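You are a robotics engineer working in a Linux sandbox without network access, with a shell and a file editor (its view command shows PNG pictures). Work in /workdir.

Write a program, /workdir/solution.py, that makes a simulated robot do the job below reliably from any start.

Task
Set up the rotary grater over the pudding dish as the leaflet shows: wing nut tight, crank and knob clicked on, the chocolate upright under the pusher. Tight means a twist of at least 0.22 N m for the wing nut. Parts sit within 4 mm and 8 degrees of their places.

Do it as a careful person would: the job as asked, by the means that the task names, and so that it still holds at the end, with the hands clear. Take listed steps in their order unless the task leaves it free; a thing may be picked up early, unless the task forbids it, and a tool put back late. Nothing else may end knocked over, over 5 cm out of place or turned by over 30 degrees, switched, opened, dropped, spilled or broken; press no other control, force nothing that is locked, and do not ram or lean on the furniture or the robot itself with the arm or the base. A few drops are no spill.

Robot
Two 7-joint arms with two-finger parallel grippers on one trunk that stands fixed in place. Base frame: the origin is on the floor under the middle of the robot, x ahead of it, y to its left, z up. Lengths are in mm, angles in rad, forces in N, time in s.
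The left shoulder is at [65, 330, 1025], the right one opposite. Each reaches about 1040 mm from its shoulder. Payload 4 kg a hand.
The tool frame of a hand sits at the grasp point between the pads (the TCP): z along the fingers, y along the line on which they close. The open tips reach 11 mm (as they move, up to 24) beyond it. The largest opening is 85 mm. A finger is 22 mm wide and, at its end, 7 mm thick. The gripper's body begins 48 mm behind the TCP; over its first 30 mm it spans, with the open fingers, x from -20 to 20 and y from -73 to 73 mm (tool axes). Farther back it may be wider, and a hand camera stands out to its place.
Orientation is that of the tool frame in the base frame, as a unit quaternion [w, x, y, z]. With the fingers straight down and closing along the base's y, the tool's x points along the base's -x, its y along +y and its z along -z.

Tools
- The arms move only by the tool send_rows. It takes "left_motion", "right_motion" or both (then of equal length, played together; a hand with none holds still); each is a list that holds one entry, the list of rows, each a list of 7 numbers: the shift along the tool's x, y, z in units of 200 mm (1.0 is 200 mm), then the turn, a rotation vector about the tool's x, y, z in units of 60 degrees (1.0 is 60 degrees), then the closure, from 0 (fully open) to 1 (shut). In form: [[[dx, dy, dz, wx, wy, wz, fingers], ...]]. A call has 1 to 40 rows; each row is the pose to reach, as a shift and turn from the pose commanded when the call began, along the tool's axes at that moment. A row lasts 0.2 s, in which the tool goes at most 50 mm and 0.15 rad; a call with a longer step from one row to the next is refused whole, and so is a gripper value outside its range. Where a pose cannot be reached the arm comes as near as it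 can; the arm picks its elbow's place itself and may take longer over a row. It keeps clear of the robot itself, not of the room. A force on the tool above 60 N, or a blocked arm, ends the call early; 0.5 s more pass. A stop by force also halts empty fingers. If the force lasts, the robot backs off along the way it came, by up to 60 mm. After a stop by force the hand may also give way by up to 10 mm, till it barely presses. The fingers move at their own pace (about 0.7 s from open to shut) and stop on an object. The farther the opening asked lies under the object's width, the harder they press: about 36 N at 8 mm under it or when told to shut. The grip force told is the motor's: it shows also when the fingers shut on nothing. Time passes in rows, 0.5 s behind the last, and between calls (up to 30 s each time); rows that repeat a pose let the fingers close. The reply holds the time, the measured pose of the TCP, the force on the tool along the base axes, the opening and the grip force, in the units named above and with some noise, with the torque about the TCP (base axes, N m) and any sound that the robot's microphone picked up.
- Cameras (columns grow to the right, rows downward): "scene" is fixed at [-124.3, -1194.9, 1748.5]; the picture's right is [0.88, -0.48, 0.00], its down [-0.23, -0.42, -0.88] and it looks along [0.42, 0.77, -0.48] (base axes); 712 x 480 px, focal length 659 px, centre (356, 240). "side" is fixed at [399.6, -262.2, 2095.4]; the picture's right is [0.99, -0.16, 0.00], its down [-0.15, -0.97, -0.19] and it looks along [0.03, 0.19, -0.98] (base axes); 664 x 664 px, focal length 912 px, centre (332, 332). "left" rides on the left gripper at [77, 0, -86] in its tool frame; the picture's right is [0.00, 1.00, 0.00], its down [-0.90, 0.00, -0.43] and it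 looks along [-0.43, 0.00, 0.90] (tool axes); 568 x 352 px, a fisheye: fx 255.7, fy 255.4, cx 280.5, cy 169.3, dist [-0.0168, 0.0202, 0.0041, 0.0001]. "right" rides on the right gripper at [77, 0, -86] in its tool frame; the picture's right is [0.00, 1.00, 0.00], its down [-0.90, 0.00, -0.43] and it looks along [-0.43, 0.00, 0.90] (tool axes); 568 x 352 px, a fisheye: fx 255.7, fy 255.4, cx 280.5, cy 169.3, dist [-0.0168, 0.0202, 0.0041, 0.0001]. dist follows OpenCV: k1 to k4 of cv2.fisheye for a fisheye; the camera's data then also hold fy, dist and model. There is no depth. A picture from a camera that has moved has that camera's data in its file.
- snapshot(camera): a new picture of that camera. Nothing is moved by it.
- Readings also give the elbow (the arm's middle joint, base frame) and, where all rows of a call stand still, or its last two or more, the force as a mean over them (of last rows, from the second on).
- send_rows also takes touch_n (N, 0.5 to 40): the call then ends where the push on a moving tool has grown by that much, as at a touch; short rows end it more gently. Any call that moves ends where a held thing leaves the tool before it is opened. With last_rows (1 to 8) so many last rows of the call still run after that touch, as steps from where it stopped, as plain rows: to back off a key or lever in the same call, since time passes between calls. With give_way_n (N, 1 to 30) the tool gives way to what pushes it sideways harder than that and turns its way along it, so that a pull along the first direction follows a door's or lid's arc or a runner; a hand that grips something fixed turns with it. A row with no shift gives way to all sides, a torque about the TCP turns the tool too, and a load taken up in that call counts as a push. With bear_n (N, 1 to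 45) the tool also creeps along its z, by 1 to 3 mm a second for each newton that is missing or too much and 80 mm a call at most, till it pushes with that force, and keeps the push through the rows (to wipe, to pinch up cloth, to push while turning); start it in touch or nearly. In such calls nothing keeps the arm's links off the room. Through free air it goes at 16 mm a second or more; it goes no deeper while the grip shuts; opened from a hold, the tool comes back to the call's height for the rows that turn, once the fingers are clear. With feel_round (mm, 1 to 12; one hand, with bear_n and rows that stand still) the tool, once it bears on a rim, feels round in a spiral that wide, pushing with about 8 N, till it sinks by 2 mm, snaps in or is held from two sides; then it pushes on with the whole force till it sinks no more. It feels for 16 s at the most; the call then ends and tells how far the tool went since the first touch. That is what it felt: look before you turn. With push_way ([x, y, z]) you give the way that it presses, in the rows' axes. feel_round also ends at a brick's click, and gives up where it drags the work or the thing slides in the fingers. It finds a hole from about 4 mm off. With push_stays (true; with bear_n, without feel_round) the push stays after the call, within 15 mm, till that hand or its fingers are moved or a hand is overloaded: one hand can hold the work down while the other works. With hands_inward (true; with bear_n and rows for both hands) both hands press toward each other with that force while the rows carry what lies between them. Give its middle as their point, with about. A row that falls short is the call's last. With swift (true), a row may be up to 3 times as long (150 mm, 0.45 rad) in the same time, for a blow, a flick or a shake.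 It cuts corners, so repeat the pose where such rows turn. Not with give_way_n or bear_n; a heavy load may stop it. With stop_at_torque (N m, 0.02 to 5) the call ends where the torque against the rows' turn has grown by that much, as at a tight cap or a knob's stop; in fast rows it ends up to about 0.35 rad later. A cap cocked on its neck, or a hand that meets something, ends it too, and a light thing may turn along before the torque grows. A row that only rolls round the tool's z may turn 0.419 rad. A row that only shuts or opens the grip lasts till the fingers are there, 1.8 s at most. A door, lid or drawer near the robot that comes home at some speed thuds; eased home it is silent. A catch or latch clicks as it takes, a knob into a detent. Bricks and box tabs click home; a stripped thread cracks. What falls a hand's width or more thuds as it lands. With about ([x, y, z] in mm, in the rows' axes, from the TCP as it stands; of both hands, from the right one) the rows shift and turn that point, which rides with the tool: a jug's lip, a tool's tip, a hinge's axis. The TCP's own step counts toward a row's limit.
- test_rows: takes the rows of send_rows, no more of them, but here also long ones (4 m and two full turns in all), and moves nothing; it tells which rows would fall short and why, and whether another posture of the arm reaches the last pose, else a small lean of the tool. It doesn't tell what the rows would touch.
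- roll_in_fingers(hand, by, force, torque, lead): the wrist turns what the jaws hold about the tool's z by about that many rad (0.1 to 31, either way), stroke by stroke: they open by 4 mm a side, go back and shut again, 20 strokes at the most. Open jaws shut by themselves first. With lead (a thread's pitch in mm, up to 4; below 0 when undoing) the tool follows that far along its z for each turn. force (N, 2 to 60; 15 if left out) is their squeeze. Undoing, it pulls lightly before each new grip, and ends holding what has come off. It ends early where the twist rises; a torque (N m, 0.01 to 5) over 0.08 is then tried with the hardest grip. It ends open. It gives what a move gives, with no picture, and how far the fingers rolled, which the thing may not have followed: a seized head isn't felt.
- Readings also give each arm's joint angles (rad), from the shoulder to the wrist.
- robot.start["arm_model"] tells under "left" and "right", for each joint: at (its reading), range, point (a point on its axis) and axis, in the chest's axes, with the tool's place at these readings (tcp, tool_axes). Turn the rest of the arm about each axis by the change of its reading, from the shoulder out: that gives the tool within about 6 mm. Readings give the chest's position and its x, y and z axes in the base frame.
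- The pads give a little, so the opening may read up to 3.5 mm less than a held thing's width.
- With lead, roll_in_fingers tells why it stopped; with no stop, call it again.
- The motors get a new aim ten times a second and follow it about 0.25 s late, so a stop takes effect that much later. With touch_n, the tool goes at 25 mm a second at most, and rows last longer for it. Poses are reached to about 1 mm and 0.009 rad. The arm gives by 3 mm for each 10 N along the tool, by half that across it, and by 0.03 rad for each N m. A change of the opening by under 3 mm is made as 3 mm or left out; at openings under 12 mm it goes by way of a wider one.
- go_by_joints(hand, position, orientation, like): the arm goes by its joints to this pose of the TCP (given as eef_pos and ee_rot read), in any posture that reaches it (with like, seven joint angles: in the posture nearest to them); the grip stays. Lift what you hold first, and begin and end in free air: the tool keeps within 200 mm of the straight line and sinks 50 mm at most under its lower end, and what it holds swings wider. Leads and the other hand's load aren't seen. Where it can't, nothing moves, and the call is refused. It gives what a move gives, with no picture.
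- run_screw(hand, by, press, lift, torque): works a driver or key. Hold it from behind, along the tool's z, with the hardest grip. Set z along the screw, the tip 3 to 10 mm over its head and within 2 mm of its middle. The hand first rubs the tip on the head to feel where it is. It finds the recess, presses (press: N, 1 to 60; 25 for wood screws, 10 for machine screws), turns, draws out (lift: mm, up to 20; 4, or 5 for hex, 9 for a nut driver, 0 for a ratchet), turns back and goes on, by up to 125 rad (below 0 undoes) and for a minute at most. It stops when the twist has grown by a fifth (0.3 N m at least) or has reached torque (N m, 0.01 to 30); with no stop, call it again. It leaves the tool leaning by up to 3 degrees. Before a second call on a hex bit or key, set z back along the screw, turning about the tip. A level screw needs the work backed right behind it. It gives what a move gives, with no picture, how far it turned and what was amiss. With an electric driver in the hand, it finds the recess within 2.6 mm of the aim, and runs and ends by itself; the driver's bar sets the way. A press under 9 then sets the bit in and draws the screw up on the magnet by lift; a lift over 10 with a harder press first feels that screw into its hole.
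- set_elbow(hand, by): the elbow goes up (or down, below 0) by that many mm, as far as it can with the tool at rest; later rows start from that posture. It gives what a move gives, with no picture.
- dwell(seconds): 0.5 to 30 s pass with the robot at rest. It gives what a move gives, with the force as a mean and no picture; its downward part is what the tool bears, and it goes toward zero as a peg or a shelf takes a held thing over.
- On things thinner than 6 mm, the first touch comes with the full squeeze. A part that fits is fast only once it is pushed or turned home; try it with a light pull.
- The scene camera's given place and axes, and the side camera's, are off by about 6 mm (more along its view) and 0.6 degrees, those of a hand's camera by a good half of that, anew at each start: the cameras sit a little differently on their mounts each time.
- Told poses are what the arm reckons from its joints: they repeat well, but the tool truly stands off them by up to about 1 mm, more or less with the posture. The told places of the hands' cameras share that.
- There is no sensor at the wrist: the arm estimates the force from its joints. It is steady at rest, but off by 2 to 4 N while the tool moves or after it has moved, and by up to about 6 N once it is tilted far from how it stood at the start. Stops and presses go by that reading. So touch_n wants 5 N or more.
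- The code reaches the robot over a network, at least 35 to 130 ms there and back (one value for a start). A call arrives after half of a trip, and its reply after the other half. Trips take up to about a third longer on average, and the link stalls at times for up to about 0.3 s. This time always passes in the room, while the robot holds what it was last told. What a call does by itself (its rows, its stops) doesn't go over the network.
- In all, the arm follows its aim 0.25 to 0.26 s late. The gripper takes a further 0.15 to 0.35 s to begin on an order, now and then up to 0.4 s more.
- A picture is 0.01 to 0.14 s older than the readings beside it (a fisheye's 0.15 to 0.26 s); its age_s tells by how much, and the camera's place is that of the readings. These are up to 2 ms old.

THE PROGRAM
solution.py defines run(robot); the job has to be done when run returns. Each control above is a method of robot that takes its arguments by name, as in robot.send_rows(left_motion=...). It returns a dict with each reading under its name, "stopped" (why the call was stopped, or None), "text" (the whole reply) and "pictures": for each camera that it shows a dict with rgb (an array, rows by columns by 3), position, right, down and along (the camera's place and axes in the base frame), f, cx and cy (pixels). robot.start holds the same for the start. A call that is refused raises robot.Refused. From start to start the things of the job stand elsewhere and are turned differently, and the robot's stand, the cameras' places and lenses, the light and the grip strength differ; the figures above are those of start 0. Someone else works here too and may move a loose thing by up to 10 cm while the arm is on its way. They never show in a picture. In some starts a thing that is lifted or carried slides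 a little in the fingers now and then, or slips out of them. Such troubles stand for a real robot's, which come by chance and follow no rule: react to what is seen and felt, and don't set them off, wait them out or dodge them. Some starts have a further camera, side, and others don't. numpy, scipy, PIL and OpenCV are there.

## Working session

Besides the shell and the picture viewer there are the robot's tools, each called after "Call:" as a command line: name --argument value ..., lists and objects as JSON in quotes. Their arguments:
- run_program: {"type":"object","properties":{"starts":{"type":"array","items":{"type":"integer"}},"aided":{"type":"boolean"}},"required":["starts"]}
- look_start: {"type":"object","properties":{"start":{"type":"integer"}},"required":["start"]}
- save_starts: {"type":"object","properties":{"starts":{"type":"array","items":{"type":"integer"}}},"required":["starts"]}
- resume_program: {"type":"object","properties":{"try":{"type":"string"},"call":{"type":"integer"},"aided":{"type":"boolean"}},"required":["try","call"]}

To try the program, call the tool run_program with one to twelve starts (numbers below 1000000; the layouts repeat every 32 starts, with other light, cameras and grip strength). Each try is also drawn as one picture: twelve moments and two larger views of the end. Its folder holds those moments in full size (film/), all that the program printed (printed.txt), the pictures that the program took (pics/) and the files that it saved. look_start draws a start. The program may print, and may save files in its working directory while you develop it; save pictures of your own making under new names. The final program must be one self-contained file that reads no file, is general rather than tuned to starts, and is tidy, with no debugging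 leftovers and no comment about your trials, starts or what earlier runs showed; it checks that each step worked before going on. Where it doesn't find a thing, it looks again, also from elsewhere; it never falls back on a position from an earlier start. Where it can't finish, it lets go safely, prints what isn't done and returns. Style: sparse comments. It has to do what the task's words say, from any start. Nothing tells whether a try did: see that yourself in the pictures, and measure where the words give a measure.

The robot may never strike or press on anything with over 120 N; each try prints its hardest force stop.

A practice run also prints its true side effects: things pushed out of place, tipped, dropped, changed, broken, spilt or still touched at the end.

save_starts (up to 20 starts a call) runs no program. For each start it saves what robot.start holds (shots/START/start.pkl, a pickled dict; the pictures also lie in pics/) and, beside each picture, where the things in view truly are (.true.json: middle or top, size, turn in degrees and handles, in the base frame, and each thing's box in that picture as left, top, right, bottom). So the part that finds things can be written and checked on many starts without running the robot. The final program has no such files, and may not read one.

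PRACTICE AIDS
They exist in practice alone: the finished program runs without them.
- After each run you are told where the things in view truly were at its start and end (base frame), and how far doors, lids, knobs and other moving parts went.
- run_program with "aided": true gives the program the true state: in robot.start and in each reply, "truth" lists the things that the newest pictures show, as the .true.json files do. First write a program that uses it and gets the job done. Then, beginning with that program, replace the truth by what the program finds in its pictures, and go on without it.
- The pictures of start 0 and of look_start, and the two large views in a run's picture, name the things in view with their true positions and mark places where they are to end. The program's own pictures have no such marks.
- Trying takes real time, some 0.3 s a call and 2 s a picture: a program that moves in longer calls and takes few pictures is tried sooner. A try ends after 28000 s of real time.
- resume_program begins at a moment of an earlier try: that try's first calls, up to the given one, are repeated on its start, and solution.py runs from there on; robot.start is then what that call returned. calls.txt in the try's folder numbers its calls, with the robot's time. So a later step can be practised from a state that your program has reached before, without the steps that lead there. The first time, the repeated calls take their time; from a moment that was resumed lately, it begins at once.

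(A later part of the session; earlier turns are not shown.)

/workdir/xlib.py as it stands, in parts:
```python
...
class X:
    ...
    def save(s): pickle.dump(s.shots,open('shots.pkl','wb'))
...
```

Call:
run_program --starts '[54,55,56,57,58,59,62,63,64,65,66,67]' --aided false

```text
start 54: the program ran to its end; ended at 963 s after 520 calls; force stops 0; side effects: none; picture: runs/039_start54/film.png
truly, at the start (base frame, mm): grater base middle [488.0, 19.0, 927.0], turned -89.0 degrees; grater housing middle [463.0, 200.0, 965.0], turned -90.0 degrees; thick washer middle [389.0, -94.0, 904.0], turned -84.0 degrees; pudding dish middle [569.0, 195.0, 918.0], turned 27.0 degrees; grater drum middle [625.0, 72.0, 929.0], turned -83.0 degrees; grater hopper middle [556.0, -154.0, 920.0], turned 92.0 degrees; chocolate chunk middle [630.0, -87.0, 915.0], turned -61.0 degrees; grater pusher middle [630.0, -206.0, 928.0], turned -102.0 degrees; wing nut middle [369.0, 180.0, 909.0], turned 80.0 degrees; grater crank middle [425.0, -160.0, 915.0], turned -140.0 degrees; crank knob middle [503.0, -214.0, 912.0], turned 104.0 degrees; drum rest middle [624.0, 75.0, 906.0], turned -75.0 degrees; small burner cap middle [569.0, -402.0, 931.0], turned -90.0 degrees; fridge door middle [311.0, 581.0, 1262.0], turned to 0.0 degrees (shut 0.0, open 112.0); small burner crown middle [569.0, -402.0, 923.0], turned -90.0 degrees; pan support middle [569.0, -402.0, 931.0], turned -90.0 degrees
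truly, at the end (base frame, mm): grater base middle [487.0, 18.0, 927.0], turned -89.0 degrees; grater housing middle [482.0, -15.0, 983.0], turned -89.0 degrees; thick washer middle [445.0, -14.0, 929.0], turned 99.0 degrees; pudding dish middle [502.0, 55.0, 927.0], turned -83.0 degrees; grater drum middle [504.0, -13.0, 1007.0], turned -95.0 degrees; grater hopper middle [503.0, -13.0, 1057.0], turned 91.0 degrees; chocolate chunk middle [503.0, -12.0, 1045.0], turned -89.0 degrees; grater pusher middle [502.0, -12.0, 1088.0], turned -89.0 degrees; wing nut middle [446.0, -13.0, 942.0], turned -4.0 degrees; grater crank middle [505.0, -61.0, 984.0], turned -10.0 degrees; crank knob middle [506.0, -73.0, 956.0], turned 180.0 degrees; fridge door middle [311.0, 581.0, 1262.0], turned to 0.0 degrees (shut 0.0, open 112.0); oven mode dial middle [335.0, -379.0, 808.0], turned to 0.0 degrees (shut 0.0, open 270.0); front left knob middle [443.0, -474.0, 921.0], turned to 0.0 degrees (shut 0.0, open 160.0); back left knob middle [443.0, -527.0, 921.0], turned to 0.0 degrees (shut 0.0, open 160.0)
truly, parts that move: fridge door turns from 0 (shut) to 112 (open) degrees: 0 at the start, 0 to 0 on the way, 0 at the end; oven mode dial turns from 0 (shut) to 270 (open) degrees: 0 at the start, 0 to 0 on the way, 0 at the end; front left knob turns from 0 (shut) to 160 (open) degrees: 0 at the start, 0 to 0 on the way, 0 at the end; back left knob turns from 0 (shut) to 160 (open) degrees: 0 at the start, 0 to 0 on the way, 0 at the end; top left drawer unit drawer slides from 0 (shut) to 470 (open) mm: 0 at the start, 0 to 0 on the way, 0 at the end; second left drawer unit drawer slides from 0 (shut) to 470 (open) mm: 0 at the start, 0 to 0 on the way, 0 at the end
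trying again: the wing nut isn't tight yet
the grater is set up

start 55: the program ran to its end; ended at 1031 s after 530 calls; force stops 0; side effects: none; picture: runs/039_start55/film.png
truly, at the start (base frame, mm): grater base middle [508.0, 1.0, 927.0], turned 96.0 degrees; grater housing middle [435.0, 185.0, 965.0], turned -140.0 degrees; thick washer middle [409.0, -71.0, 904.0], turned 84.0 degrees; pudding dish middle [550.0, 188.0, 918.0], turned 4.0 degrees; grater drum middle [645.0, 112.0, 929.0], turned -96.0 degrees; grater hopper middle [666.0, 12.0, 920.0], turned -126.0 degrees; chocolate chunk middle [387.0, -144.0, 915.0], turned -50.0 degrees; grater pusher middle [661.0, -212.0, 928.0], turned 54.0 degrees; wing nut middle [643.0, -90.0, 909.0], turned 75.0 degrees; grater crank middle [573.0, -184.0, 915.0], turned -102.0 degrees; crank knob middle [449.0, -135.0, 912.0], turned 8.0 degrees; small burner cap middle [569.0, -402.0, 931.0], turned -90.0 degrees; small burner crown middle [569.0, -402.0, 923.0], turned -90.0 degrees; pan support middle [569.0, -402.0, 931.0], turned -90.0 degrees; front left knob middle [443.0, -474.0, 921.0], turned to 0.0 degrees (shut 0.0, open 160.0); back left knob middle [443.0, -527.0, 921.0], turned to 0.0 degrees (shut 0.0, open 160.0)
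truly, at the end (base frame, mm): grater base middle [521.0, 1.0, 927.0], turned -91.0 degrees; grater housing middle [515.0, -31.0, 983.0], turned -91.0 degrees; thick washer middle [479.0, -28.0, 929.0], turned 94.0 degrees; pudding dish middle [537.0, 38.0, 927.0], turned -108.0 degrees; grater drum middle [537.0, -30.0, 1007.0], turned -1.0 degrees; grater hopper middle [537.0, -28.0, 1057.0], turned -91.0 degrees; chocolate chunk middle [537.0, -29.0, 1045.0], turned 2.0 degrees; grater pusher middle [535.0, -29.0, 1088.0], turned 89.0 degrees; wing nut middle [479.0, -28.0, 942.0], turned -17.0 degrees; grater crank middle [537.0, -77.0, 984.0], turned -4.0 degrees; crank knob middle [538.0, -89.0, 956.0], turned 179.0 degrees; fridge door middle [311.0, 581.0, 1262.0], turned to 0.0 degrees (shut 0.0, open 112.0); oven mode dial middle [335.0, -379.0, 808.0], turned to 0.0 degrees (shut 0.0, open 270.0); front left knob middle [443.0, -474.0, 921.0], turned to 0.0 degrees (shut 0.0, open 160.0); back left knob middle [443.0, -527.0, 921.0], turned to 0.0 degrees (shut 0.0, open 160.0)
truly, parts that move: front left knob turns from 0 (shut) to 160 (open) degrees: 0 at the start, 0 to 0 on the way, 0 at the end; back left knob turns from 0 (shut) to 160 (open) degrees: 0 at the start, 0 to 0 on the way, 0 at the end; oven mode dial turns from 0 (shut) to 270 (open) degrees: 0 at the start, 0 to 0 on the way, 0 at the end; top left drawer unit drawer slides from 0 (shut) to 470 (open) mm: 0 at the start, 0 to 0 on the way, 0 at the end; fridge door turns from 0 (shut) to 112 (open) degrees: 0 at the start, 0 to 0 on the way, 0 at the end; second left drawer unit drawer slides from 0 (shut) to 470 (open) mm: 0 at the start, 0 to 0 on the way, 0 at the end
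the grater is set up

start 56: the program ran to its end; ended at 1055 s after 543 calls; force stops 0; side effects: none; picture: runs/039_start56/film.png
truly, at the start (base frame, mm): grater base middle [549.0, 68.0, 927.0], turned -90.0 degrees; grater housing middle [512.0, 248.0, 965.0], turned -83.0 degrees; thick washer middle [437.0, 171.0, 904.0], turned 41.0 degrees; pudding dish middle [695.0, 262.0, 918.0], turned 21.0 degrees; grater drum middle [719.0, 146.0, 929.0], turned -101.0 degrees; grater hopper middle [719.0, -72.0, 920.0], turned 1.0 degrees; chocolate chunk middle [612.0, -165.0, 915.0], turned -15.0 degrees; grater pusher middle [674.0, 37.0, 928.0], turned 38.0 degrees; wing nut middle [608.0, -105.0, 909.0], turned 0.0 degrees; grater crank middle [494.0, -71.0, 915.0], turned -18.0 degrees; crank knob middle [600.0, 198.0, 912.0], turned -73.0 degrees; drum rest middle [719.0, 149.0, 906.0], turned -92.0 degrees; oven mode dial middle [385.0, -329.0, 808.0], turned to 0.0 degrees (shut 0.0, open 270.0); front left knob middle [493.0, -424.0, 921.0], turned to 0.0 degrees (shut 0.0, open 160.0); small burner cap middle [619.0, -352.0, 931.0], turned -90.0 degrees; small burner crown middle [619.0, -352.0, 923.0], turned -90.0 degrees
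truly, at the end (base frame, mm): grater base middle [548.0, 68.0, 927.0], turned -90.0 degrees; grater housing middle [541.0, 36.0, 983.0], turned -91.0 degrees; thick washer middle [506.0, 38.0, 929.0], turned -10.0 degrees; pudding dish middle [563.0, 105.0, 927.0], turned -121.0 degrees; grater drum middle [563.0, 37.0, 1007.0], turned -154.0 degrees; grater hopper middle [563.0, 38.0, 1057.0], turned 89.0 degrees; chocolate chunk middle [561.0, 37.0, 1045.0], turned -1.0 degrees; grater pusher middle [561.0, 38.0, 1088.0], turned 89.0 degrees; wing nut middle [505.0, 38.0, 942.0], turned -5.0 degrees; grater crank middle [563.0, -10.0, 983.0], turned -14.0 degrees; crank knob middle [563.0, -22.0, 956.0], turned 179.0 degrees; fridge door middle [361.0, 631.0, 1262.0], turned to 0.0 degrees (shut 0.0, open 112.0); oven mode dial middle [385.0, -329.0, 808.0], turned to 0.0 degrees (shut 0.0, open 270.0); front left knob middle [493.0, -424.0, 921.0], turned to 0.0 degrees (shut 0.0, open 160.0); back left knob middle [493.0, -477.0, 921.0], turned to 0.0 degrees (shut 0.0, open 160.0)
truly, parts that move: oven mode dial turns from 0 (shut) to 270 (open) degrees: 0 at the start, 0 to 0 on the way, 0 at the end; front left knob turns from 0 (shut) to 160 (open) degrees: 0 at the start, 0 to 0 on the way, 0 at the end; top left drawer unit drawer slides from 0 (shut) to 470 (open) mm: 0 at the start, 0 to 0 on the way, 0 at the end; fridge door turns from 0 (shut) to 112 (open) degrees: 0 at the start, 0 to 0 on the way, 0 at the end; back left knob turns from 0 (shut) to 160 (open) degrees: 0 at the start, 0 to 0 on the way, 0 at the end; second left drawer unit drawer slides from 0 (shut) to 470 (open) mm: 0 at the start, 0 to 0 on the way, 0 at the end
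the grater is set up

start 57: the program ran to its end; ended at 961 s after 512 calls; force stops 0; side effects: none; picture: runs/039_start57/film.png
truly, at the start (base frame, mm): grater base middle [560.0, 69.0, 927.0], turned -92.0 degrees; grater housing middle [568.0, 261.0, 965.0], turned 98.0 degrees; thick washer middle [440.0, 172.0, 904.0], turned 46.0 degrees; pudding dish middle [692.0, 246.0, 918.0], turned -93.0 degrees; grater drum middle [695.0, 110.0, 929.0], turned -110.0 degrees; grater hopper middle [444.0, -24.0, 920.0], turned 12.0 degrees; chocolate chunk middle [593.0, -107.0, 915.0], turned -36.0 degrees; grater pusher middle [528.0, -103.0, 928.0], turned -104.0 degrees; wing nut middle [425.0, 223.0, 909.0], turned -128.0 degrees; grater crank middle [672.0, -124.0, 915.0], turned -22.0 degrees; crank knob middle [451.0, 82.0, 912.0], turned 1.0 degrees; steel pot middle [621.0, -662.0, 1007.0], turned -68.0 degrees; back left knob middle [493.0, -477.0, 921.0], turned to 0.0 degrees (shut 0.0, open 160.0); front left knob middle [493.0, -424.0, 921.0], turned to 0.0 degrees (shut 0.0, open 160.0); small burner cap middle [619.0, -352.0, 931.0], turned -90.0 degrees; small burner crown middle [619.0, -352.0, 923.0], turned -90.0 degrees
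truly, at the end (base frame, mm): grater base middle [559.0, 69.0, 927.0], turned -92.0 degrees; grater housing middle [553.0, 36.0, 983.0], turned -92.0 degrees; thick washer middle [517.0, 40.0, 929.0], turned 20.0 degrees; pudding dish middle [576.0, 106.0, 927.0], turned 148.0 degrees; grater drum middle [575.0, 37.0, 1007.0], turned 179.0 degrees; grater hopper middle [575.0, 39.0, 1057.0], turned 88.0 degrees; chocolate chunk middle [576.0, 41.0, 1045.0], turned -2.0 degrees; grater pusher middle [577.0, 39.0, 1088.0], turned -92.0 degrees; wing nut middle [516.0, 40.0, 942.0], turned 162.0 degrees; grater crank middle [573.0, -10.0, 984.0], turned -167.0 degrees; crank knob middle [572.0, -22.0, 956.0], turned 177.0 degrees; fridge door middle [361.0, 631.0, 1262.0], turned to 0.0 degrees (shut 0.0, open 112.0); oven mode dial middle [385.0, -329.0, 808.0], turned to 0.0 degrees (shut 0.0, open 270.0); front left knob middle [493.0, -424.0, 921.0], turned to 0.0 degrees (shut 0.0, open 160.0); back left knob middle [493.0, -477.0, 921.0], turned to 0.0 degrees (shut 0.0, open 160.0)
truly, parts that move: back left knob turns from 0 (shut) to 160 (open) degrees: 0 at the start, 0 to 0 on the way, 0 at the end; front left knob turns from 0 (shut) to 160 (open) degrees: 0 at the start, 0 to 0 on the way, 0 at the end; oven mode dial turns from 0 (shut) to 270 (open) degrees: 0 at the start, 0 to 0 on the way, 0 at the end; fridge door turns from 0 (shut) to 112 (open) degrees: 0 at the start, 0 to 0 on the way, 0 at the end; top left drawer unit drawer slides from 0 (shut) to 470 (open) mm: 0 at the start, 0 to 0 on the way, 0 at the end; second left drawer unit drawer slides from 0 (shut) to 470 (open) mm: 0 at the start, 0 to 0 on the way, 0 at the end
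the grater is set up

start 58: the program ran to its end; ended at 1060 s after 546 calls; force stops 0; side effects: none; picture: runs/039_start58/film.png
truly, at the start (base frame, mm): grater base middle [473.0, 69.0, 927.0], turned -4.0 degrees; grater housing middle [481.0, 236.0, 965.0], turned -121.0 degrees; thick washer middle [380.0, -110.0, 904.0], turned 118.0 degrees; pudding dish middle [659.0, 254.0, 918.0], turned 155.0 degrees; grater drum middle [660.0, 93.0, 929.0], turned -124.0 degrees; grater hopper middle [661.0, -19.0, 920.0], turned -113.0 degrees; chocolate chunk middle [567.0, -39.0, 915.0], turned 96.0 degrees; grater pusher middle [651.0, -148.0, 928.0], turned -18.0 degrees; wing nut middle [574.0, 207.0, 909.0], turned -165.0 degrees; grater crank middle [436.0, -164.0, 915.0], turned -171.0 degrees; crank knob middle [586.0, -103.0, 912.0], turned 5.0 degrees; small burner cap middle [569.0, -352.0, 931.0], turned -90.0 degrees; small burner crown middle [569.0, -352.0, 923.0], turned -90.0 degrees; pan support middle [569.0, -352.0, 931.0], turned -90.0 degrees; front left knob middle [443.0, -424.0, 921.0], turned to 0.0 degrees (shut 0.0, open 160.0); oven mode dial middle [335.0, -329.0, 808.0], turned to 0.0 degrees (shut 0.0, open 270.0)
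truly, at the end (base frame, mm): grater base middle [471.0, 68.0, 927.0], turned -89.0 degrees; grater housing middle [465.0, 35.0, 983.0], turned -89.0 degrees; thick washer middle [431.0, 36.0, 929.0], turned 74.0 degrees; pudding dish middle [486.0, 105.0, 927.0], turned 42.0 degrees; grater drum middle [487.0, 37.0, 1007.0], turned -117.0 degrees; grater hopper middle [487.0, 39.0, 1057.0], turned -89.0 degrees; chocolate chunk middle [485.0, 39.0, 1045.0], turned 91.0 degrees; grater pusher middle [485.0, 38.0, 1088.0], turned -89.0 degrees; wing nut middle [430.0, 37.0, 942.0], turned 168.0 degrees; grater crank middle [488.0, -10.0, 983.0], turned -12.0 degrees; crank knob middle [489.0, -22.0, 956.0], turned 176.0 degrees; fridge door middle [311.0, 631.0, 1262.0], turned to 0.0 degrees (shut 0.0, open 112.0); oven mode dial middle [335.0, -329.0, 808.0], turned to 0.0 degrees (shut 0.0, open 270.0); front left knob middle [443.0, -424.0, 921.0], turned to 0.0 degrees (shut 0.0, open 160.0); back left knob middle [443.0, -477.0, 921.0], turned to 0.0 degrees (shut 0.0, open 160.0)
truly, parts that move: front left knob turns from 0 (shut) to 160 (open) degrees: 0 at the start, 0 to 0 on the way, 0 at the end; oven mode dial turns from 0 (shut) to 270 (open) degrees: 0 at the start, 0 to 0 on the way, 0 at the end; back left knob turns from 0 (shut) to 160 (open) degrees: 0 at the start, 0 to 0 on the way, 0 at the end; top left drawer unit drawer slides from 0 (shut) to 470 (open) mm: 0 at the start, 0 to 0 on the way, 0 at the end; fridge door turns from 0 (shut) to 112 (open) degrees: 0 at the start, 0 to 0 on the way, 0 at the end; second left drawer unit drawer slides from 0 (shut) to 470 (open) mm: 0 at the start, 0 to 0 on the way, 0 at the end
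trying again: the hopper can't be seen where expected
the grater is set up

start 59: the program ran to its end; ended at 981 s after 517 calls; force stops 0; side effects: none; picture: runs/039_start59/film.png
truly, at the start (base frame, mm): grater base middle [549.0, 18.0, 927.0], turned -90.0 degrees; grater housing middle [486.0, 220.0, 965.0], turned 110.0 degrees; thick washer middle [422.0, 51.0, 904.0], turned 99.0 degrees; pudding dish middle [646.0, 215.0, 918.0], turned 154.0 degrees; grater drum middle [705.0, 92.0, 929.0], turned -82.0 degrees; grater hopper middle [670.0, -47.0, 920.0], turned -153.0 degrees; chocolate chunk middle [475.0, -136.0, 915.0], turned -172.0 degrees; grater pusher middle [446.0, -21.0, 928.0], turned 166.0 degrees; wing nut middle [494.0, 141.0, 909.0], turned 6.0 degrees; grater crank middle [643.0, -216.0, 915.0], turned -163.0 degrees; crank knob middle [580.0, -113.0, 912.0], turned 121.0 degrees; fridge door middle [361.0, 581.0, 1262.0], turned to 0.0 degrees (shut 0.0, open 112.0)
truly, at the end (base frame, mm): grater base middle [549.0, 17.0, 927.0], turned -90.0 degrees; grater housing middle [543.0, -15.0, 983.0], turned -90.0 degrees; thick washer middle [506.0, -13.0, 929.0], turned 88.0 degrees; pudding dish middle [565.0, 55.0, 927.0], turned 49.0 degrees; grater drum middle [564.0, -13.0, 1007.0], turned -97.0 degrees; grater hopper middle [565.0, -12.0, 1057.0], turned -90.0 degrees; chocolate chunk middle [565.0, -10.0, 1045.0], turned 179.0 degrees; grater pusher middle [566.0, -11.0, 1088.0], turned 91.0 degrees; wing nut middle [507.0, -13.0, 942.0], turned -15.0 degrees; grater crank middle [565.0, -61.0, 983.0], turned -26.0 degrees; crank knob middle [565.0, -73.0, 956.0], turned 180.0 degrees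; fridge door middle [361.0, 581.0, 1262.0], turned to 0.0 degrees (shut 0.0, open 112.0); oven mode dial middle [385.0, -379.0, 808.0], turned to 0.0 degrees (shut 0.0, open 270.0); front left knob middle [493.0, -474.0, 921.0], turned to 0.0 degrees (shut 0.0, open 160.0)
truly, parts that move: fridge door turns from 0 (shut) to 112 (open) degrees: 0 at the start, 0 to 0 on the way, 0 at the end; oven mode dial turns from 0 (shut) to 270 (open) degrees: 0 at the start, 0 to 0 on the way, 0 at the end; front left knob turns from 0 (shut) to 160 (open) degrees: 0 at the start, 0 to 0 on the way, 0 at the end; top left drawer unit drawer slides from 0 (shut) to 470 (open) mm: 0 at the start, 0 to 0 on the way, 0 at the end; second left drawer unit drawer slides from 0 (shut) to 470 (open) mm: 0 at the start, 0 to 0 on the way, 0 at the end; back left knob turns from 0 (shut) to 160 (open) degrees: 0 at the start, 0 to 0 on the way, 0 at the end
the grater is set up

start 62: the program ran to its end; ended at 979 s after 512 calls; force stops 0; side effects: none; picture: runs/039_start62/film.png
truly, at the start (base frame, mm): grater base middle [498.0, 86.0, 927.0], turned -91.0 degrees; grater housing middle [536.0, 287.0, 965.0], turned -95.0 degrees; thick washer middle [401.0, 234.0, 904.0], turned 134.0 degrees; pudding dish middle [637.0, 300.0, 918.0], turned 101.0 degrees; grater drum middle [656.0, 202.0, 929.0], turned -97.0 degrees; grater hopper middle [647.0, 57.0, 920.0], turned 120.0 degrees; chocolate chunk middle [673.0, -47.0, 915.0], turned -8.0 degrees; grater pusher middle [450.0, -64.0, 928.0], turned 101.0 degrees; wing nut middle [381.0, 59.0, 909.0], turned -81.0 degrees; grater crank middle [610.0, -76.0, 915.0], turned 93.0 degrees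; crank knob middle [433.0, 336.0, 912.0], turned 142.0 degrees; steel pot middle [571.0, -612.0, 1007.0], turned -68.0 degrees; back left knob middle [443.0, -427.0, 921.0], turned to 0.0 degrees (shut 0.0, open 160.0); front left knob middle [443.0, -374.0, 921.0], turned to 0.0 degrees (shut 0.0, open 160.0); small burner cap middle [569.0, -302.0, 931.0], turned -90.0 degrees; small burner crown middle [569.0, -302.0, 923.0], turned -90.0 degrees
truly, at the end (base frame, mm): grater base middle [496.0, 87.0, 927.0], turned -91.0 degrees; grater housing middle [490.0, 55.0, 983.0], turned -91.0 degrees; thick washer middle [454.0, 57.0, 929.0], turned 0.0 degrees; pudding dish middle [512.0, 124.0, 927.0], turned -128.0 degrees; grater drum middle [512.0, 55.0, 1007.0], turned 179.0 degrees; grater hopper middle [512.0, 57.0, 1057.0], turned 89.0 degrees; chocolate chunk middle [512.0, 57.0, 1045.0], turned -1.0 degrees; grater pusher middle [514.0, 56.0, 1088.0], turned 89.0 degrees; wing nut middle [454.0, 57.0, 942.0], turned -148.0 degrees; grater crank middle [512.0, 8.0, 984.0], turned -5.0 degrees; crank knob middle [512.0, -4.0, 956.0], turned 179.0 degrees; front left knob middle [443.0, -374.0, 921.0], turned to 0.0 degrees (shut 0.0, open 160.0); oven mode dial middle [335.0, -279.0, 808.0], turned to 0.0 degrees (shut 0.0, open 270.0); back left knob middle [443.0, -427.0, 921.0], turned to 0.0 degrees (shut 0.0, open 160.0); fridge door middle [311.0, 681.0, 1262.0], turned to 0.0 degrees (shut 0.0, open 112.0)
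truly, parts that move: back left knob turns from 0 (shut) to 160 (open) degrees: 0 at the start, 0 to 0 on the way, 0 at the end; front left knob turns from 0 (shut) to 160 (open) degrees: 0 at the start, 0 to 0 on the way, 0 at the end; oven mode dial turns from 0 (shut) to 270 (open) degrees: 0 at the start, 0 to 0 on the way, 0 at the end; fridge door turns from 0 (shut) to 112 (open) degrees: 0 at the start, 0 to 0 on the way, 0 at the end; top left drawer unit drawer slides from 0 (shut) to 470 (open) mm: 0 at the start, 0 to 0 on the way, 0 at the end; second left drawer unit drawer slides from 0 (shut) to 470 (open) mm: 0 at the start, 0 to 0 on the way, 0 at the end
the grater is set up

start 63: the program ran to its end; ended at 1034 s after 556 calls; force stops 0; side effects: none; picture: runs/039_start63/film.png
truly, at the start (base frame, mm): grater base middle [536.0, 108.0, 927.0], turned 85.0 degrees; grater housing middle [475.0, 253.0, 965.0], turned -86.0 degrees; thick washer middle [506.0, -97.0, 904.0], turned -149.0 degrees; pudding dish middle [644.0, 250.0, 918.0], turned 86.0 degrees; grater drum middle [658.0, 107.0, 929.0], turned -91.0 degrees; grater hopper middle [461.0, -42.0, 920.0], turned -86.0 degrees; chocolate chunk middle [424.0, 103.0, 915.0], turned 71.0 degrees; grater pusher middle [664.0, -7.0, 928.0], turned 158.0 degrees; wing nut middle [559.0, -45.0, 909.0], turned 6.0 degrees; grater crank middle [590.0, -132.0, 915.0], turned 75.0 degrees; crank knob middle [417.0, -108.0, 912.0], turned 164.0 degrees; small burner cap middle [569.0, -352.0, 931.0], turned -90.0 degrees; small burner crown middle [569.0, -352.0, 923.0], turned -90.0 degrees; pan support middle [569.0, -352.0, 931.0], turned -90.0 degrees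; front left knob middle [443.0, -424.0, 921.0], turned to 0.0 degrees (shut 0.0, open 160.0); oven mode dial middle [335.0, -329.0, 808.0], turned to 0.0 degrees (shut 0.0, open 270.0)
truly, at the end (base frame, mm): grater base middle [517.0, 95.0, 927.0], turned -93.0 degrees; grater housing middle [509.0, 62.0, 983.0], turned -93.0 degrees; thick washer middle [474.0, 66.0, 929.0], turned 113.0 degrees; pudding dish middle [534.0, 131.0, 927.0], turned -58.0 degrees; grater drum middle [531.0, 63.0, 1007.0], turned -4.0 degrees; grater hopper middle [531.0, 64.0, 1057.0], turned -93.0 degrees; chocolate chunk middle [528.0, 65.0, 1045.0], turned 88.0 degrees; grater pusher middle [529.0, 65.0, 1088.0], turned 87.0 degrees; wing nut middle [473.0, 67.0, 942.0], turned -36.0 degrees; grater crank middle [530.0, 15.0, 984.0], turned -7.0 degrees; crank knob middle [532.0, 3.0, 957.0], turned 174.0 degrees; fridge door middle [311.0, 631.0, 1262.0], turned to 0.0 degrees (shut 0.0, open 112.0); oven mode dial middle [335.0, -329.0, 808.0], turned to 0.0 degrees (shut 0.0, open 270.0); front left knob middle [443.0, -424.0, 921.0], turned to 0.0 degrees (shut 0.0, open 160.0); back left knob middle [443.0, -477.0, 921.0], turned to 0.0 degrees (shut 0.0, open 160.0)
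truly, parts that move: front left knob turns from 0 (shut) to 160 (open) degrees: 0 at the start, 0 to 0 on the way, 0 at the end; oven mode dial turns from 0 (shut) to 270 (open) degrees: 0 at the start, 0 to 0 on the way, 0 at the end; back left knob turns from 0 (shut) to 160 (open) degrees: 0 at the start, 0 to 0 on the way, 0 at the end; top left drawer unit drawer slides from 0 (shut) to 470 (open) mm: 0 at the start, 0 to 0 on the way, 0 at the end; fridge door turns from 0 (shut) to 112 (open) degrees: 0 at the start, 0 to 0 on the way, 0 at the end; second left drawer unit drawer slides from 0 (shut) to 470 (open) mm: 0 at the start, 0 to 0 on the way, 0 at the end
the grater is set up

start 64: the program ran to its end; ended at 1116 s after 571 calls; force stops 0; side effects: none; picture: runs/039_start64/film.png
truly, at the start (base frame, mm): grater base middle [499.0, -32.0, 927.0], turned -90.0 degrees; grater housing middle [428.0, 128.0, 965.0], turned -53.0 degrees; thick washer middle [652.0, -74.0, 904.0], turned -180.0 degrees; pudding dish middle [564.0, 151.0, 918.0], turned -103.0 degrees; grater drum middle [612.0, 45.0, 929.0], turned -87.0 degrees; grater hopper middle [489.0, -254.0, 920.0], turned -102.0 degrees; chocolate chunk middle [403.0, -68.0, 915.0], turned -31.0 degrees; grater pusher middle [517.0, -161.0, 928.0], turned -103.0 degrees; wing nut middle [419.0, -202.0, 909.0], turned -116.0 degrees; grater crank middle [600.0, -114.0, 915.0], turned -72.0 degrees; crank knob middle [579.0, -226.0, 912.0], turned -137.0 degrees; small burner cap middle [569.0, -452.0, 931.0], turned -90.0 degrees; small burner crown middle [569.0, -452.0, 923.0], turned -90.0 degrees; pan support middle [569.0, -452.0, 931.0], turned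 -90.0 degrees; drum rest middle [612.0, 48.0, 906.0], turned -79.0 degrees; front left knob middle [443.0, -524.0, 921.0], turned to 0.0 degrees (shut 0.0, open 160.0)
truly, at the end (base frame, mm): grater base middle [499.0, -33.0, 927.0], turned -90.0 degrees; grater housing middle [493.0, -65.0, 983.0], turned -90.0 degrees; thick washer middle [457.0, -63.0, 929.0], turned 148.0 degrees; pudding dish middle [515.0, 6.0, 927.0], turned 100.0 degrees; grater drum middle [515.0, -63.0, 1007.0], turned 0.0 degrees; grater hopper middle [515.0, -63.0, 1057.0], turned -89.0 degrees; chocolate chunk middle [513.0, -62.0, 1044.0], turned 1.0 degrees; grater pusher middle [513.0, -62.0, 1088.0], turned -89.0 degrees; wing nut middle [457.0, -63.0, 942.0], turned -154.0 degrees; grater crank middle [516.0, -110.0, 984.0], turned -14.0 degrees; crank knob middle [516.0, -122.0, 956.0], turned 180.0 degrees; fridge door middle [311.0, 531.0, 1262.0], turned to 0.0 degrees (shut 0.0, open 112.0); oven mode dial middle [335.0, -429.0, 808.0], turned to 0.0 degrees (shut 0.0, open 270.0); front left knob middle [443.0, -524.0, 921.0], turned to 0.0 degrees (shut 0.0, open 160.0)
truly, parts that move: front left knob turns from 0 (shut) to 160 (open) degrees: 0 at the start, 0 to 0 on the way, 0 at the end; oven mode dial turns from 0 (shut) to 270 (open) degrees: 0 at the start, 0 to 0 on the way, 0 at the end; top left drawer unit drawer slides from 0 (shut) to 470 (open) mm: 0 at the start, 0 to 0 on the way, 0 at the end; fridge door turns from 0 (shut) to 112 (open) degrees: 0 at the start, 0 to 0 on the way, 0 at the end; back left knob turns from 0 (shut) to 160 (open) degrees: 0 at the start, 0 to 0 on the way, 0 at the end; second left drawer unit drawer slides from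 0 (shut) to 470 (open) mm: 0 at the start, 0 to 0 on the way, 0 at the end
the grater is set up

start 65: the program ran to its end; ended at 1064 s after 553 calls; force stops 0; side effects: none; picture: runs/039_start65/film.png
truly, at the start (base frame, mm): grater base middle [531.0, -82.0, 927.0], turned -91.0 degrees; grater housing middle [563.0, 81.0, 965.0], turned 48.0 degrees; thick washer middle [477.0, -281.0, 904.0], turned -147.0 degrees; pudding dish middle [702.0, 102.0, 918.0], turned -101.0 degrees; grater drum middle [664.0, -49.0, 929.0], turned -90.0 degrees; grater hopper middle [645.0, -147.0, 920.0], turned 70.0 degrees; chocolate chunk middle [674.0, -219.0, 915.0], turned -178.0 degrees; grater pusher middle [728.0, -201.0, 928.0], turned 89.0 degrees; wing nut middle [471.0, 58.0, 909.0], turned 73.0 degrees; grater crank middle [584.0, -249.0, 915.0], turned 64.0 degrees; crank knob middle [422.0, -60.0, 912.0], turned 93.0 degrees; fridge door middle [361.0, 481.0, 1262.0], turned to 0.0 degrees (shut 0.0, open 112.0); drum rest middle [663.0, -46.0, 906.0], turned -81.0 degrees; small burner cap middle [619.0, -502.0, 931.0], turned -90.0 degrees; small burner crown middle [619.0, -502.0, 923.0], turned -90.0 degrees; pan support middle [619.0, -502.0, 931.0], turned -90.0 degrees
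truly, at the end (base frame, mm): grater base middle [529.0, -83.0, 927.0], turned -91.0 degrees; grater housing middle [522.0, -115.0, 983.0], turned -92.0 degrees; thick washer middle [486.0, -112.0, 929.0], turned -133.0 degrees; pudding dish middle [545.0, -45.0, 927.0], turned 138.0 degrees; grater drum middle [544.0, -114.0, 1007.0], turned 179.0 degrees; grater hopper middle [544.0, -113.0, 1057.0], turned 88.0 degrees; chocolate chunk middle [544.0, -113.0, 1045.0], turned 168.0 degrees; grater pusher middle [545.0, -114.0, 1088.0], turned 89.0 degrees; wing nut middle [486.0, -111.0, 942.0], turned -29.0 degrees; grater crank middle [542.0, -162.0, 984.0], turned -152.0 degrees; crank knob middle [542.0, -174.0, 956.0], turned 178.0 degrees; fridge door middle [361.0, 481.0, 1262.0], turned to 0.0 degrees (shut 0.0, open 112.0)
truly, parts that move: fridge door turns from 0 (shut) to 112 (open) degrees: 0 at the start, 0 to 0 on the way, 0 at the end; oven mode dial turns from 0 (shut) to 270 (open) degrees: 0 at the start, 0 to 0 on the way, 0 at the end; front left knob turns from 0 (shut) to 160 (open) degrees: 0 at the start, 0 to 0 on the way, 0 at the end; top left drawer unit drawer slides from 0 (shut) to 470 (open) mm: 0 at the start, 0 to 0 on the way, 0 at the end; back left knob turns from 0 (shut) to 160 (open) degrees: 0 at the start, 0 to 0 on the way, 0 at the end; second left drawer unit drawer slides from 0 (shut) to 470 (open) mm: 0 at the start, 0 to 0 on the way, 0 at the end
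the grater is set up

start 66: the program ran to its end; ended at 821 s after 394 calls; force stops 0; side effects: none; picture: runs/039_start66/film.png
truly, at the start (base frame, mm): grater base middle [549.0, 18.0, 927.0], turned -90.0 degrees; grater housing middle [498.0, 187.0, 965.0], turned 140.0 degrees; thick washer middle [434.0, -8.0, 904.0], turned -149.0 degrees; pudding dish middle [606.0, 202.0, 918.0], turned -70.0 degrees; grater drum middle [692.0, 93.0, 929.0], turned -112.0 degrees; grater hopper middle [709.0, -66.0, 920.0], turned 108.0 degrees; chocolate chunk middle [675.0, 0.0, 915.0], turned 171.0 degrees; grater pusher middle [710.0, -169.0, 928.0], turned -167.0 degrees; wing nut middle [639.0, -97.0, 909.0], turned 87.0 degrees; grater crank middle [560.0, -171.0, 915.0], turned 49.0 degrees; crank knob middle [439.0, -96.0, 912.0], turned -74.0 degrees; small burner cap middle [619.0, -402.0, 931.0], turned -90.0 degrees; small burner crown middle [619.0, -402.0, 923.0], turned -90.0 degrees; pan support middle [619.0, -402.0, 931.0], turned -90.0 degrees; front left knob middle [493.0, -474.0, 921.0], turned to 0.0 degrees (shut 0.0, open 160.0); oven mode dial middle [385.0, -379.0, 808.0], turned to 0.0 degrees (shut 0.0, open 270.0)
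truly, at the end (base frame, mm): grater base middle [547.0, 18.0, 927.0], turned -91.0 degrees; grater housing middle [540.0, -14.0, 983.0], turned -92.0 degrees; thick washer middle [504.0, -12.0, 929.0], turned 170.0 degrees; pudding dish middle [563.0, 55.0, 927.0], turned 162.0 degrees; grater drum middle [562.0, -14.0, 1007.0], turned -3.0 degrees; grater hopper middle [709.0, -66.0, 920.0], turned 108.0 degrees; chocolate chunk middle [675.0, 0.0, 915.0], turned 171.0 degrees; grater pusher middle [444.0, 174.0, 928.0], turned -90.0 degrees; wing nut middle [504.0, -11.0, 942.0], turned 20.0 degrees; grater crank middle [618.0, -225.0, 911.0], turned 40.0 degrees; crank knob middle [439.0, -96.0, 912.0], turned -74.0 degrees; fridge door middle [361.0, 581.0, 1262.0], turned to 0.0 degrees (shut 0.0, open 112.0); oven mode dial middle [385.0, -379.0, 808.0], turned to 0.0 degrees (shut 0.0, open 270.0); front left knob middle [493.0, -474.0, 921.0], turned to 0.0 degrees (shut 0.0, open 160.0)
truly, parts that move: front left knob turns from 0 (shut) to 160 (open) degrees: 0 at the start, 0 to 0 on the way, 0 at the end; oven mode dial turns from 0 (shut) to 270 (open) degrees: 0 at the start, 0 to 0 on the way, 0 at the end; back left knob turns from 0 (shut) to 160 (open) degrees: 0 at the start, 0 to 0 on the way, 0 at the end; top left drawer unit drawer slides from 0 (shut) to 470 (open) mm: 0 at the start, 0 to 0 on the way, 0 at the end; fridge door turns from 0 (shut) to 112 (open) degrees: 0 at the start, 0 to 0 on the way, 0 at the end; second left drawer unit drawer slides from 0 (shut) to 470 (open) mm: 0 at the start, 0 to 0 on the way, 0 at the end
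trying again: the crank has slipped out of the fingers
giving up: there is no way to take the crank
not done: the crank isn't mounted; the knob isn't mounted; the hopper isn't mounted; the chocolate isn't mounted; the pusher isn't mounted

start 67: the program ran to its end; ended at 1092 s after 586 calls; force stops 0; side effects: none; picture: runs/039_start67/film.png
truly, at the start (base frame, mm): grater base middle [511.0, 71.0, 927.0], turned -95.0 degrees; grater housing middle [558.0, 249.0, 965.0], turned 77.0 degrees; thick washer middle [494.0, -75.0, 904.0], turned -10.0 degrees; pudding dish middle [696.0, 243.0, 918.0], turned -88.0 degrees; grater drum middle [704.0, 144.0, 929.0], turned -98.0 degrees; grater hopper middle [637.0, -33.0, 920.0], turned 56.0 degrees; chocolate chunk middle [448.0, -97.0, 915.0], turned 61.0 degrees; grater pusher middle [723.0, -151.0, 928.0], turned -176.0 degrees; wing nut middle [524.0, -130.0, 909.0], turned 62.0 degrees; grater crank middle [596.0, -131.0, 915.0], turned -107.0 degrees; crank knob middle [619.0, 75.0, 912.0], turned 142.0 degrees; small burner cap middle [619.0, -352.0, 931.0], turned -90.0 degrees; front left knob middle [493.0, -424.0, 921.0], turned to 0.0 degrees (shut 0.0, open 160.0); small burner crown middle [619.0, -352.0, 923.0], turned -90.0 degrees; pan support middle [619.0, -352.0, 931.0], turned -90.0 degrees; oven mode dial middle [385.0, -329.0, 808.0], turned to 0.0 degrees (shut 0.0, open 270.0)
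truly, at the end (base frame, mm): grater base middle [509.0, 71.0, 927.0], turned -96.0 degrees; grater housing middle [500.0, 40.0, 983.0], turned -96.0 degrees; thick washer middle [464.0, 46.0, 929.0], turned -42.0 degrees; pudding dish middle [528.0, 108.0, 927.0], turned 93.0 degrees; grater drum middle [522.0, 39.0, 1007.0], turned -6.0 degrees; grater hopper middle [521.0, 41.0, 1057.0], turned 85.0 degrees; chocolate chunk middle [523.0, 40.0, 1045.0], turned 84.0 degrees; grater pusher middle [520.0, 40.0, 1088.0], turned 85.0 degrees; wing nut middle [464.0, 46.0, 942.0], turned 26.0 degrees; grater crank middle [517.0, -8.0, 984.0], turned -15.0 degrees; crank knob middle [516.0, -20.0, 956.0], turned 170.0 degrees; fridge door middle [361.0, 631.0, 1262.0], turned to 0.0 degrees (shut 0.0, open 112.0); oven mode dial middle [385.0, -329.0, 808.0], turned to 0.0 degrees (shut 0.0, open 270.0); front left knob middle [493.0, -424.0, 921.0], turned to 0.0 degrees (shut 0.0, open 160.0); back left knob middle [493.0, -477.0, 921.0], turned to 0.0 degrees (shut 0.0, open 160.0)
truly, parts that move: front left knob turns from 0 (shut) to 160 (open) degrees: 0 at the start, 0 to 0 on the way, 0 at the end; oven mode dial turns from 0 (shut) to 270 (open) degrees: 0 at the start, 0 to 0 on the way, 0 at the end; back left knob turns from 0 (shut) to 160 (open) degrees: 0 at the start, 0 to 0 on the way, 0 at the end; top left drawer unit drawer slides from 0 (shut) to 470 (open) mm: 0 at the start, 0 to 0 on the way, 0 at the end; fridge door turns from 0 (shut) to 112 (open) degrees: 0 at the start, 0 to 0 on the way, 0 at the end; second left drawer unit drawer slides from 0 (shut) to 470 (open) mm: 0 at the start, 0 to 0 on the way, 0 at the end
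trying again: the pusher has slipped out of the fingers
the grater is set up
```

View /workdir/runs/039_start66/film.png

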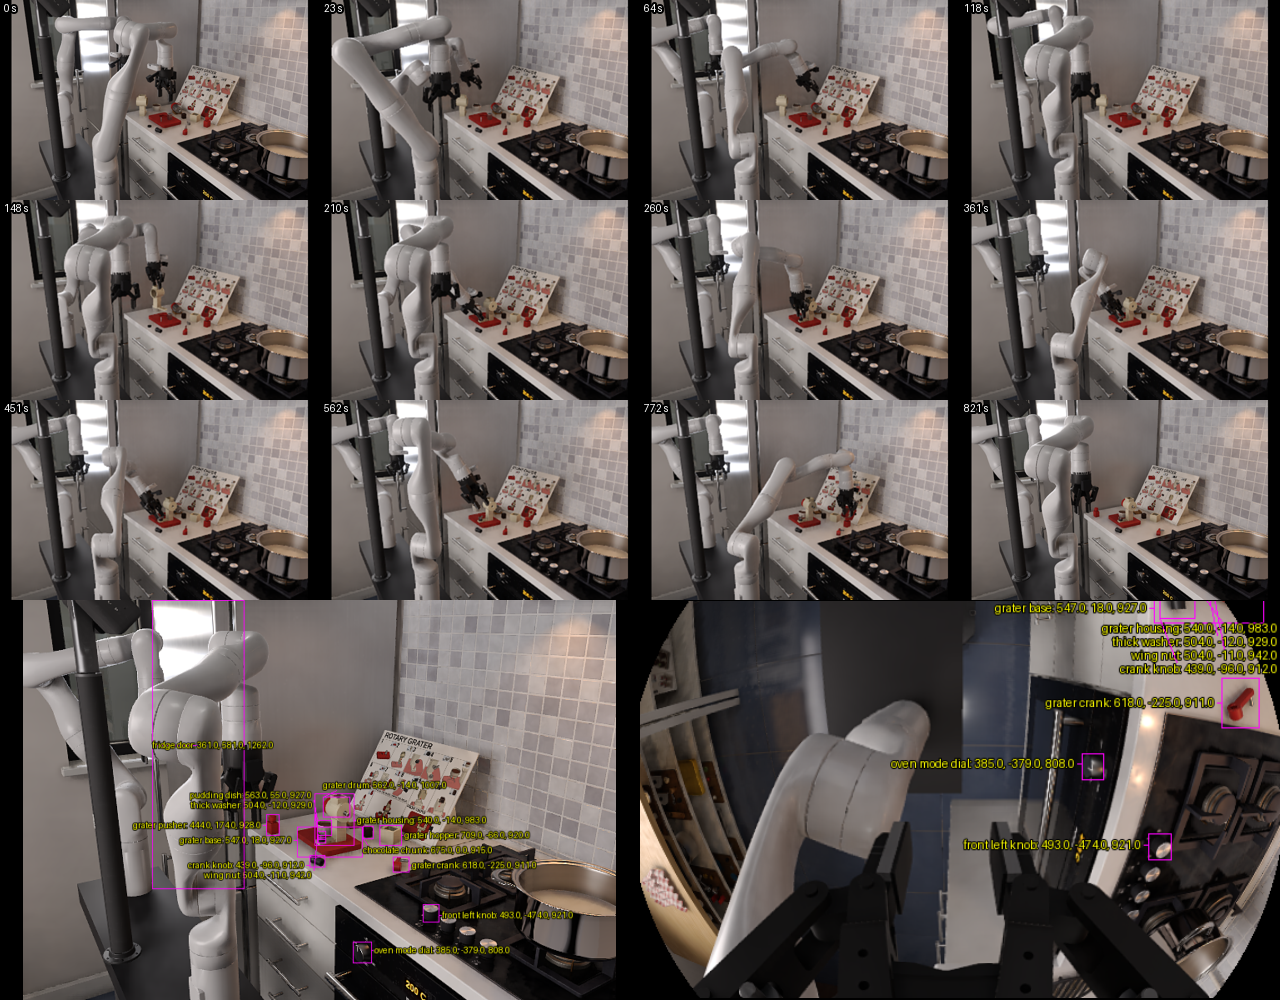

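```bash
cd /workdir; ls runs/039_start66 runs/039_start66/film; ls runs/039_start66/pics | tail -30; tail -60 runs/039_start66/calls.txt | cut -c1-200
```

```text
runs/039_start66:
calls.txt
film
film.png
pics
printed.txt
solution.py

runs/039_start66/film:
00_0s.png
01_23s.png
02_64s.png
03_118s.png
04_148s.png
05_210s.png
06_260s.png
07_361s.png
08_451s.png
09_562s.png
10_772s.png
11_821s.png
172_right.json
172_right.png
316_left.json
316_left.png
330_left.json
330_left.png
337_left.json
337_left.png
344_left.json
344_left.png
354_left.json
354_left.png
364_left.json
364_left.png
377_right.json
377_right.png
393_right.json
393_right.png
397_right.json
397_right.png
401_right.json
401_right.png
407_right.json
407_right.png
415_right.json
415_right.png
431_right.json
431_right.png
440_right.json
440_right.png
335 702.7 s send_rows
336 703.6 s go_by_joints
337 705.2 s go_by_joints
338 706.7 s go_by_joints
339 708.4 s go_by_joints
340 710.4 s send_rows
341 712.6 s send_rows
342 714.6 s send_rows
343 718.5 s go_by_joints
344 724.3 s go_by_joints
345 728.5 s go_by_joints
346 729.5 s dwell
347 729.6 s snapshot
348 733.4 s go_by_joints
349 734.5 s dwell
350 734.6 s snapshot
351 738.0 s go_by_joints
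352 741.4 s go_by_joints
353 742.5 s dwell
354 742.5 s snapshot
355 750.0 s send_rows
356 752.9 s go_by_joints
357 755.4 s go_by_joints
358 757.6 s go_by_joints
359 758.7 s dwell
360 758.8 s snapshot
361 766.5 s send_rows
362 768.8 s go_by_joints
363 770.5 s go_by_joints
364 772.1 s go_by_joints
365 773.1 s send_rows
366 774.2 s dwell
367 774.3 s snapshot
368 776.0 s send_rows
369 778.6 s send_rows
370 780.2 s send_rows
371 781.8 s send_rows
372 782.6 s go_by_joints
373 784.4 s go_by_joints
374 785.9 s go_by_joints
375 787.0 s go_by_joints
376 788.2 s go_by_joints
377 789.2 s go_by_joints
378 790.2 s go_by_joints
379 791.5 s go_by_joints
380 793.2 s go_by_joints
381 794.0 s go_by_joints
382 795.1 s dwell
383 795.2 s snapshot
384 796.6 s send_rows
385 798.2 s send_rows
386 800.8 s send_rows
387 802.6 s send_rows
388 804.1 s send_rows
389 806.4 s send_rows
390 808.6 s send_rows
391 809.7 s dwell
392 809.8 s snapshot
393 817.8 s go_by_joints
394 820.6 s go_by_joints
```

```bash
cd /workdir && ./py -c "
from PIL import Image
ims=[Image.open(f'runs/039_start66/pics/{n}_right.png') for n in (377,401,415)]
W=Image.new('RGB',(568*2,352*2))
for i,m in enumerate(ims): W.paste(m,((i%2)*568,(i//2)*352))
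W.save('/tmp/a.png')"; cat simw.py | head -60; sed -n 1,200p dev_tail.py | cut -c1-170 | head -40
```

```text
# offline world from truth (dev)
from dev import *
import time
NAMES={'grater base':'base','grater housing':'housing','thick washer':'washer','pudding dish':'dish','grater drum':'drum','grater hopper':'hopper','chocolate chunk':'chocolate','grater pusher':'pusher','wing nut':'nut','grater crank':'crank','crank knob':'knob','drum rest':'rest'}
def true_poses(T):
    at={}
    for k,t in T.items():
        if k not in NAMES: continue
        n=NAMES[k]; c=vec(*t['centre']); yaw=t['yaw']
        P=MESH[n].tris.reshape(-1,3); mid=(P.min(0)+P.max(0))/2
        if n=='drum':
            yaw=T['drum rest']['yaw'] if 'drum rest' in T else yaw+8
            A=turn(EZ,yaw+180)@turn(EY,90)
        elif n=='knob' and t['tilt']>45: A=turn(EZ,yaw+180)@turn(EY,86)
        else: A=turn(EZ,yaw)
        at[n]=pose(c)@A@pose(-mid)
        if n not in('drum','knob'): at[n][2,3]=900
    if 'rest' not in at and 'drum' in at: at['rest']=pose((*apply(at['drum'],(0,0,51))[:2],900))@turn(EZ,heading(at['drum'][:3,2]))
    return at
class FArm:
    def __init__(s,st,side): s.side=side; s.chain=Chain(st['arm_model'][side],vec(*st['chest position']))
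class FCell:
    def __init__(s,k):
        st=start(k); s.arms=[FArm(st,'right'),FArm(st,'left')]; s.at=true_poses(truth(k)); s.room=kitchen(vec(396,-312)+stand(k))
        s.loose=set(SPINS); s.corner=vec(396,-312)+stand(k)
    def over_counter(s,P,m=0):
        P=P[...,:2]-s.corner
        return (P[...,0]>-48+m)&(P[...,0]<302-m)&(P[...,1]>m)&(P[...,1]<525-m)
    def space(s,arm,points,hand,alone=False):
        return Space(arm.chain,hand,s.room,np.zeros((0,4)),points)
def seats(B):
    H=B@POST; K=H@AXLE@shift(z=34)
    return dict(housing=H,washer=B@STUD@shift(z=6.6),nut=B@STUD@shift(z=19),dish=B@RECESS@shift(z=-3),drum=H@AXLE@shift(z=49.5)@DOWN,crank=K,knob=K@shift(52,0,7.5),hopper=H@shift(z=118),chocolate=H@shift(z=140),pusher=H@shift(z=142.7))
LEAD=dict(housing=50,washer=32,nut=22,dish=25,drum=90,crank=30,knob=36,hopper=25,chocolate=30,pusher=30)
def goals(n,G): return [Goal(G@A,G[:3,2]*LEAD[n],0) for A in (spins(24) if n=='nut' else SPINS[n])]
def show(p):
    E=p.goal.pose@inv(p.held)
    return f'{p.name} {p.arm.side[0]} c{p.cost:.0f} w{p.width:.0f} lean {lean(p.pick):.0f}/{lean(E):.0f}{"u" if E[2,0]<-0.2 else ""}'
if __name__=='__main__':
  for k in map(int,sys.argv[1:]):
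    c=FCell(k); out=[]; t=time.time()
    for n,G in seats(c.at['base']).items():
        p=Planner(c,n,c.at).best(goals(n,G))
        if p is None:
            p=Planner(c,n,{k:T for k,T in c.at.items() if k==n or k not in c.loose}).best(goals(n,G))
            out.append(f'**{n} NONE**' if p is None else f'**{n} blocked by {in_the_way(p,{k:c.at[k] for k in c.loose if k!=n})}**')
        elif p.cost>30: out.append(show(p))
        else: out.append(n[:3]+p.arm.side[0].upper())
        c.at[n]=G; c.loose.discard(n)
    print('==',k,stand(k),round(heading(c.at['base'][:3,0])),f'{time.time()-t:.0f}s',' | '.join(out),flush=True)


# ---- dev logging
import pickle, time, traceback, functools, sys
np.set_printoptions(precision=1, suppress=True, linewidth=220)
_LOG = open('trace.txt', 'w'); _N = [0]; _T0 = time.time(); _JOB = []; _TAG = ['']; _DEPTH = [0]
NAMES={'grater base':'base','grater housing':'housing','thick washer':'washer','pudding dish':'dish','grater drum':'drum','grater hopper':'hopper','chocolate chunk':'choc
CAP = 4200; _TROUBLES = [0]
class _Cap(BaseException): pass
def log(*a):
    print(f'[{_N[0]} {time.time()-_T0:.0f}s]', ' ' * _DEPTH[0], *a, file=_LOG, flush=True)
def _state(job):
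    return dict(at=dict(job.at), loose=set(job.loose), missing=set(job.missing), corner=job.corner, tight=getattr(job,'tight',False), screwed=getattr(job,'screwed',0), mo
                arms={a.side: (a.mount, a.closure, a.holds, a.held, a.width) for a in job.arms}, n=_N[0])
class _Robot:
    def __init__(s, robot): s.r = robot; s.start = robot.start; s.Refused = robot.Refused
    def __getattr__(s, name):
        def f(**kw):
            if time.time() - _T0 > CAP or _TROUBLES[0] > 6: raise _Cap()
            try: r = getattr(s.r, name)(**kw)
            except s.Refused as e:
                log('REFUSED', name, str(e)[:300]); raise
            _N[0] += 1
            if name in ('send_rows', 'go_by_joints') and _JOB:
                with open('q.pkl', 'ab') as o: pickle.dump((_N[0], _TAG[0], name, kw, {a.side: (a.q, a.T, np.array(r[a.side + '_joint angles']), read_pose(r, a.side), np.
            if name == 'snapshot':
                j = _JOB[0]; cam = kw['camera']
                rec = dict(tag=f'{_TAG[0]}@{_N[0]}', cam=cam, pic=r['pictures'][cam], truth=r.get('truth'), left=j.left.T, right=j.right.T, op=(j.left.opening, j.right.op
                with open('log.pkl', 'ab') as o: pickle.dump(rec, o)
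                s.truth = {NAMES[t['name']]: t for t in r.get('truth') or [] if t['name'] in NAMES}
            else:
                ex = [l for l in r['text'].split('\n') if l.strip() and not l.startswith(('left_','right_','chest','clock','truth','left joints','right joints','stops so 
                side = kw.get('hand') or ('left' if 'left_motion' in kw else 'right' if 'right_motion' in kw else None)
                opts = {k: v for k, v in kw.items() if k in ('touch_n', 'feel_round', 'stop_at_torque')}
                for sd in ([side] if side and not ('left_motion' in kw and 'right_motion' in kw) else ['left','right'] if side else []):
                    log('  .', name[:4], sd[0], np.array(r[sd + '_eef_pos']), 'F', np.array(r[sd + '_contact_force']), 'Mz', r[sd + '_moment'][2], *(['sw', round(heading(
                if not side and ex: log('  .', name, ' | '.join(ex)[:260])
            return r
        return f
def _mid(name):
```

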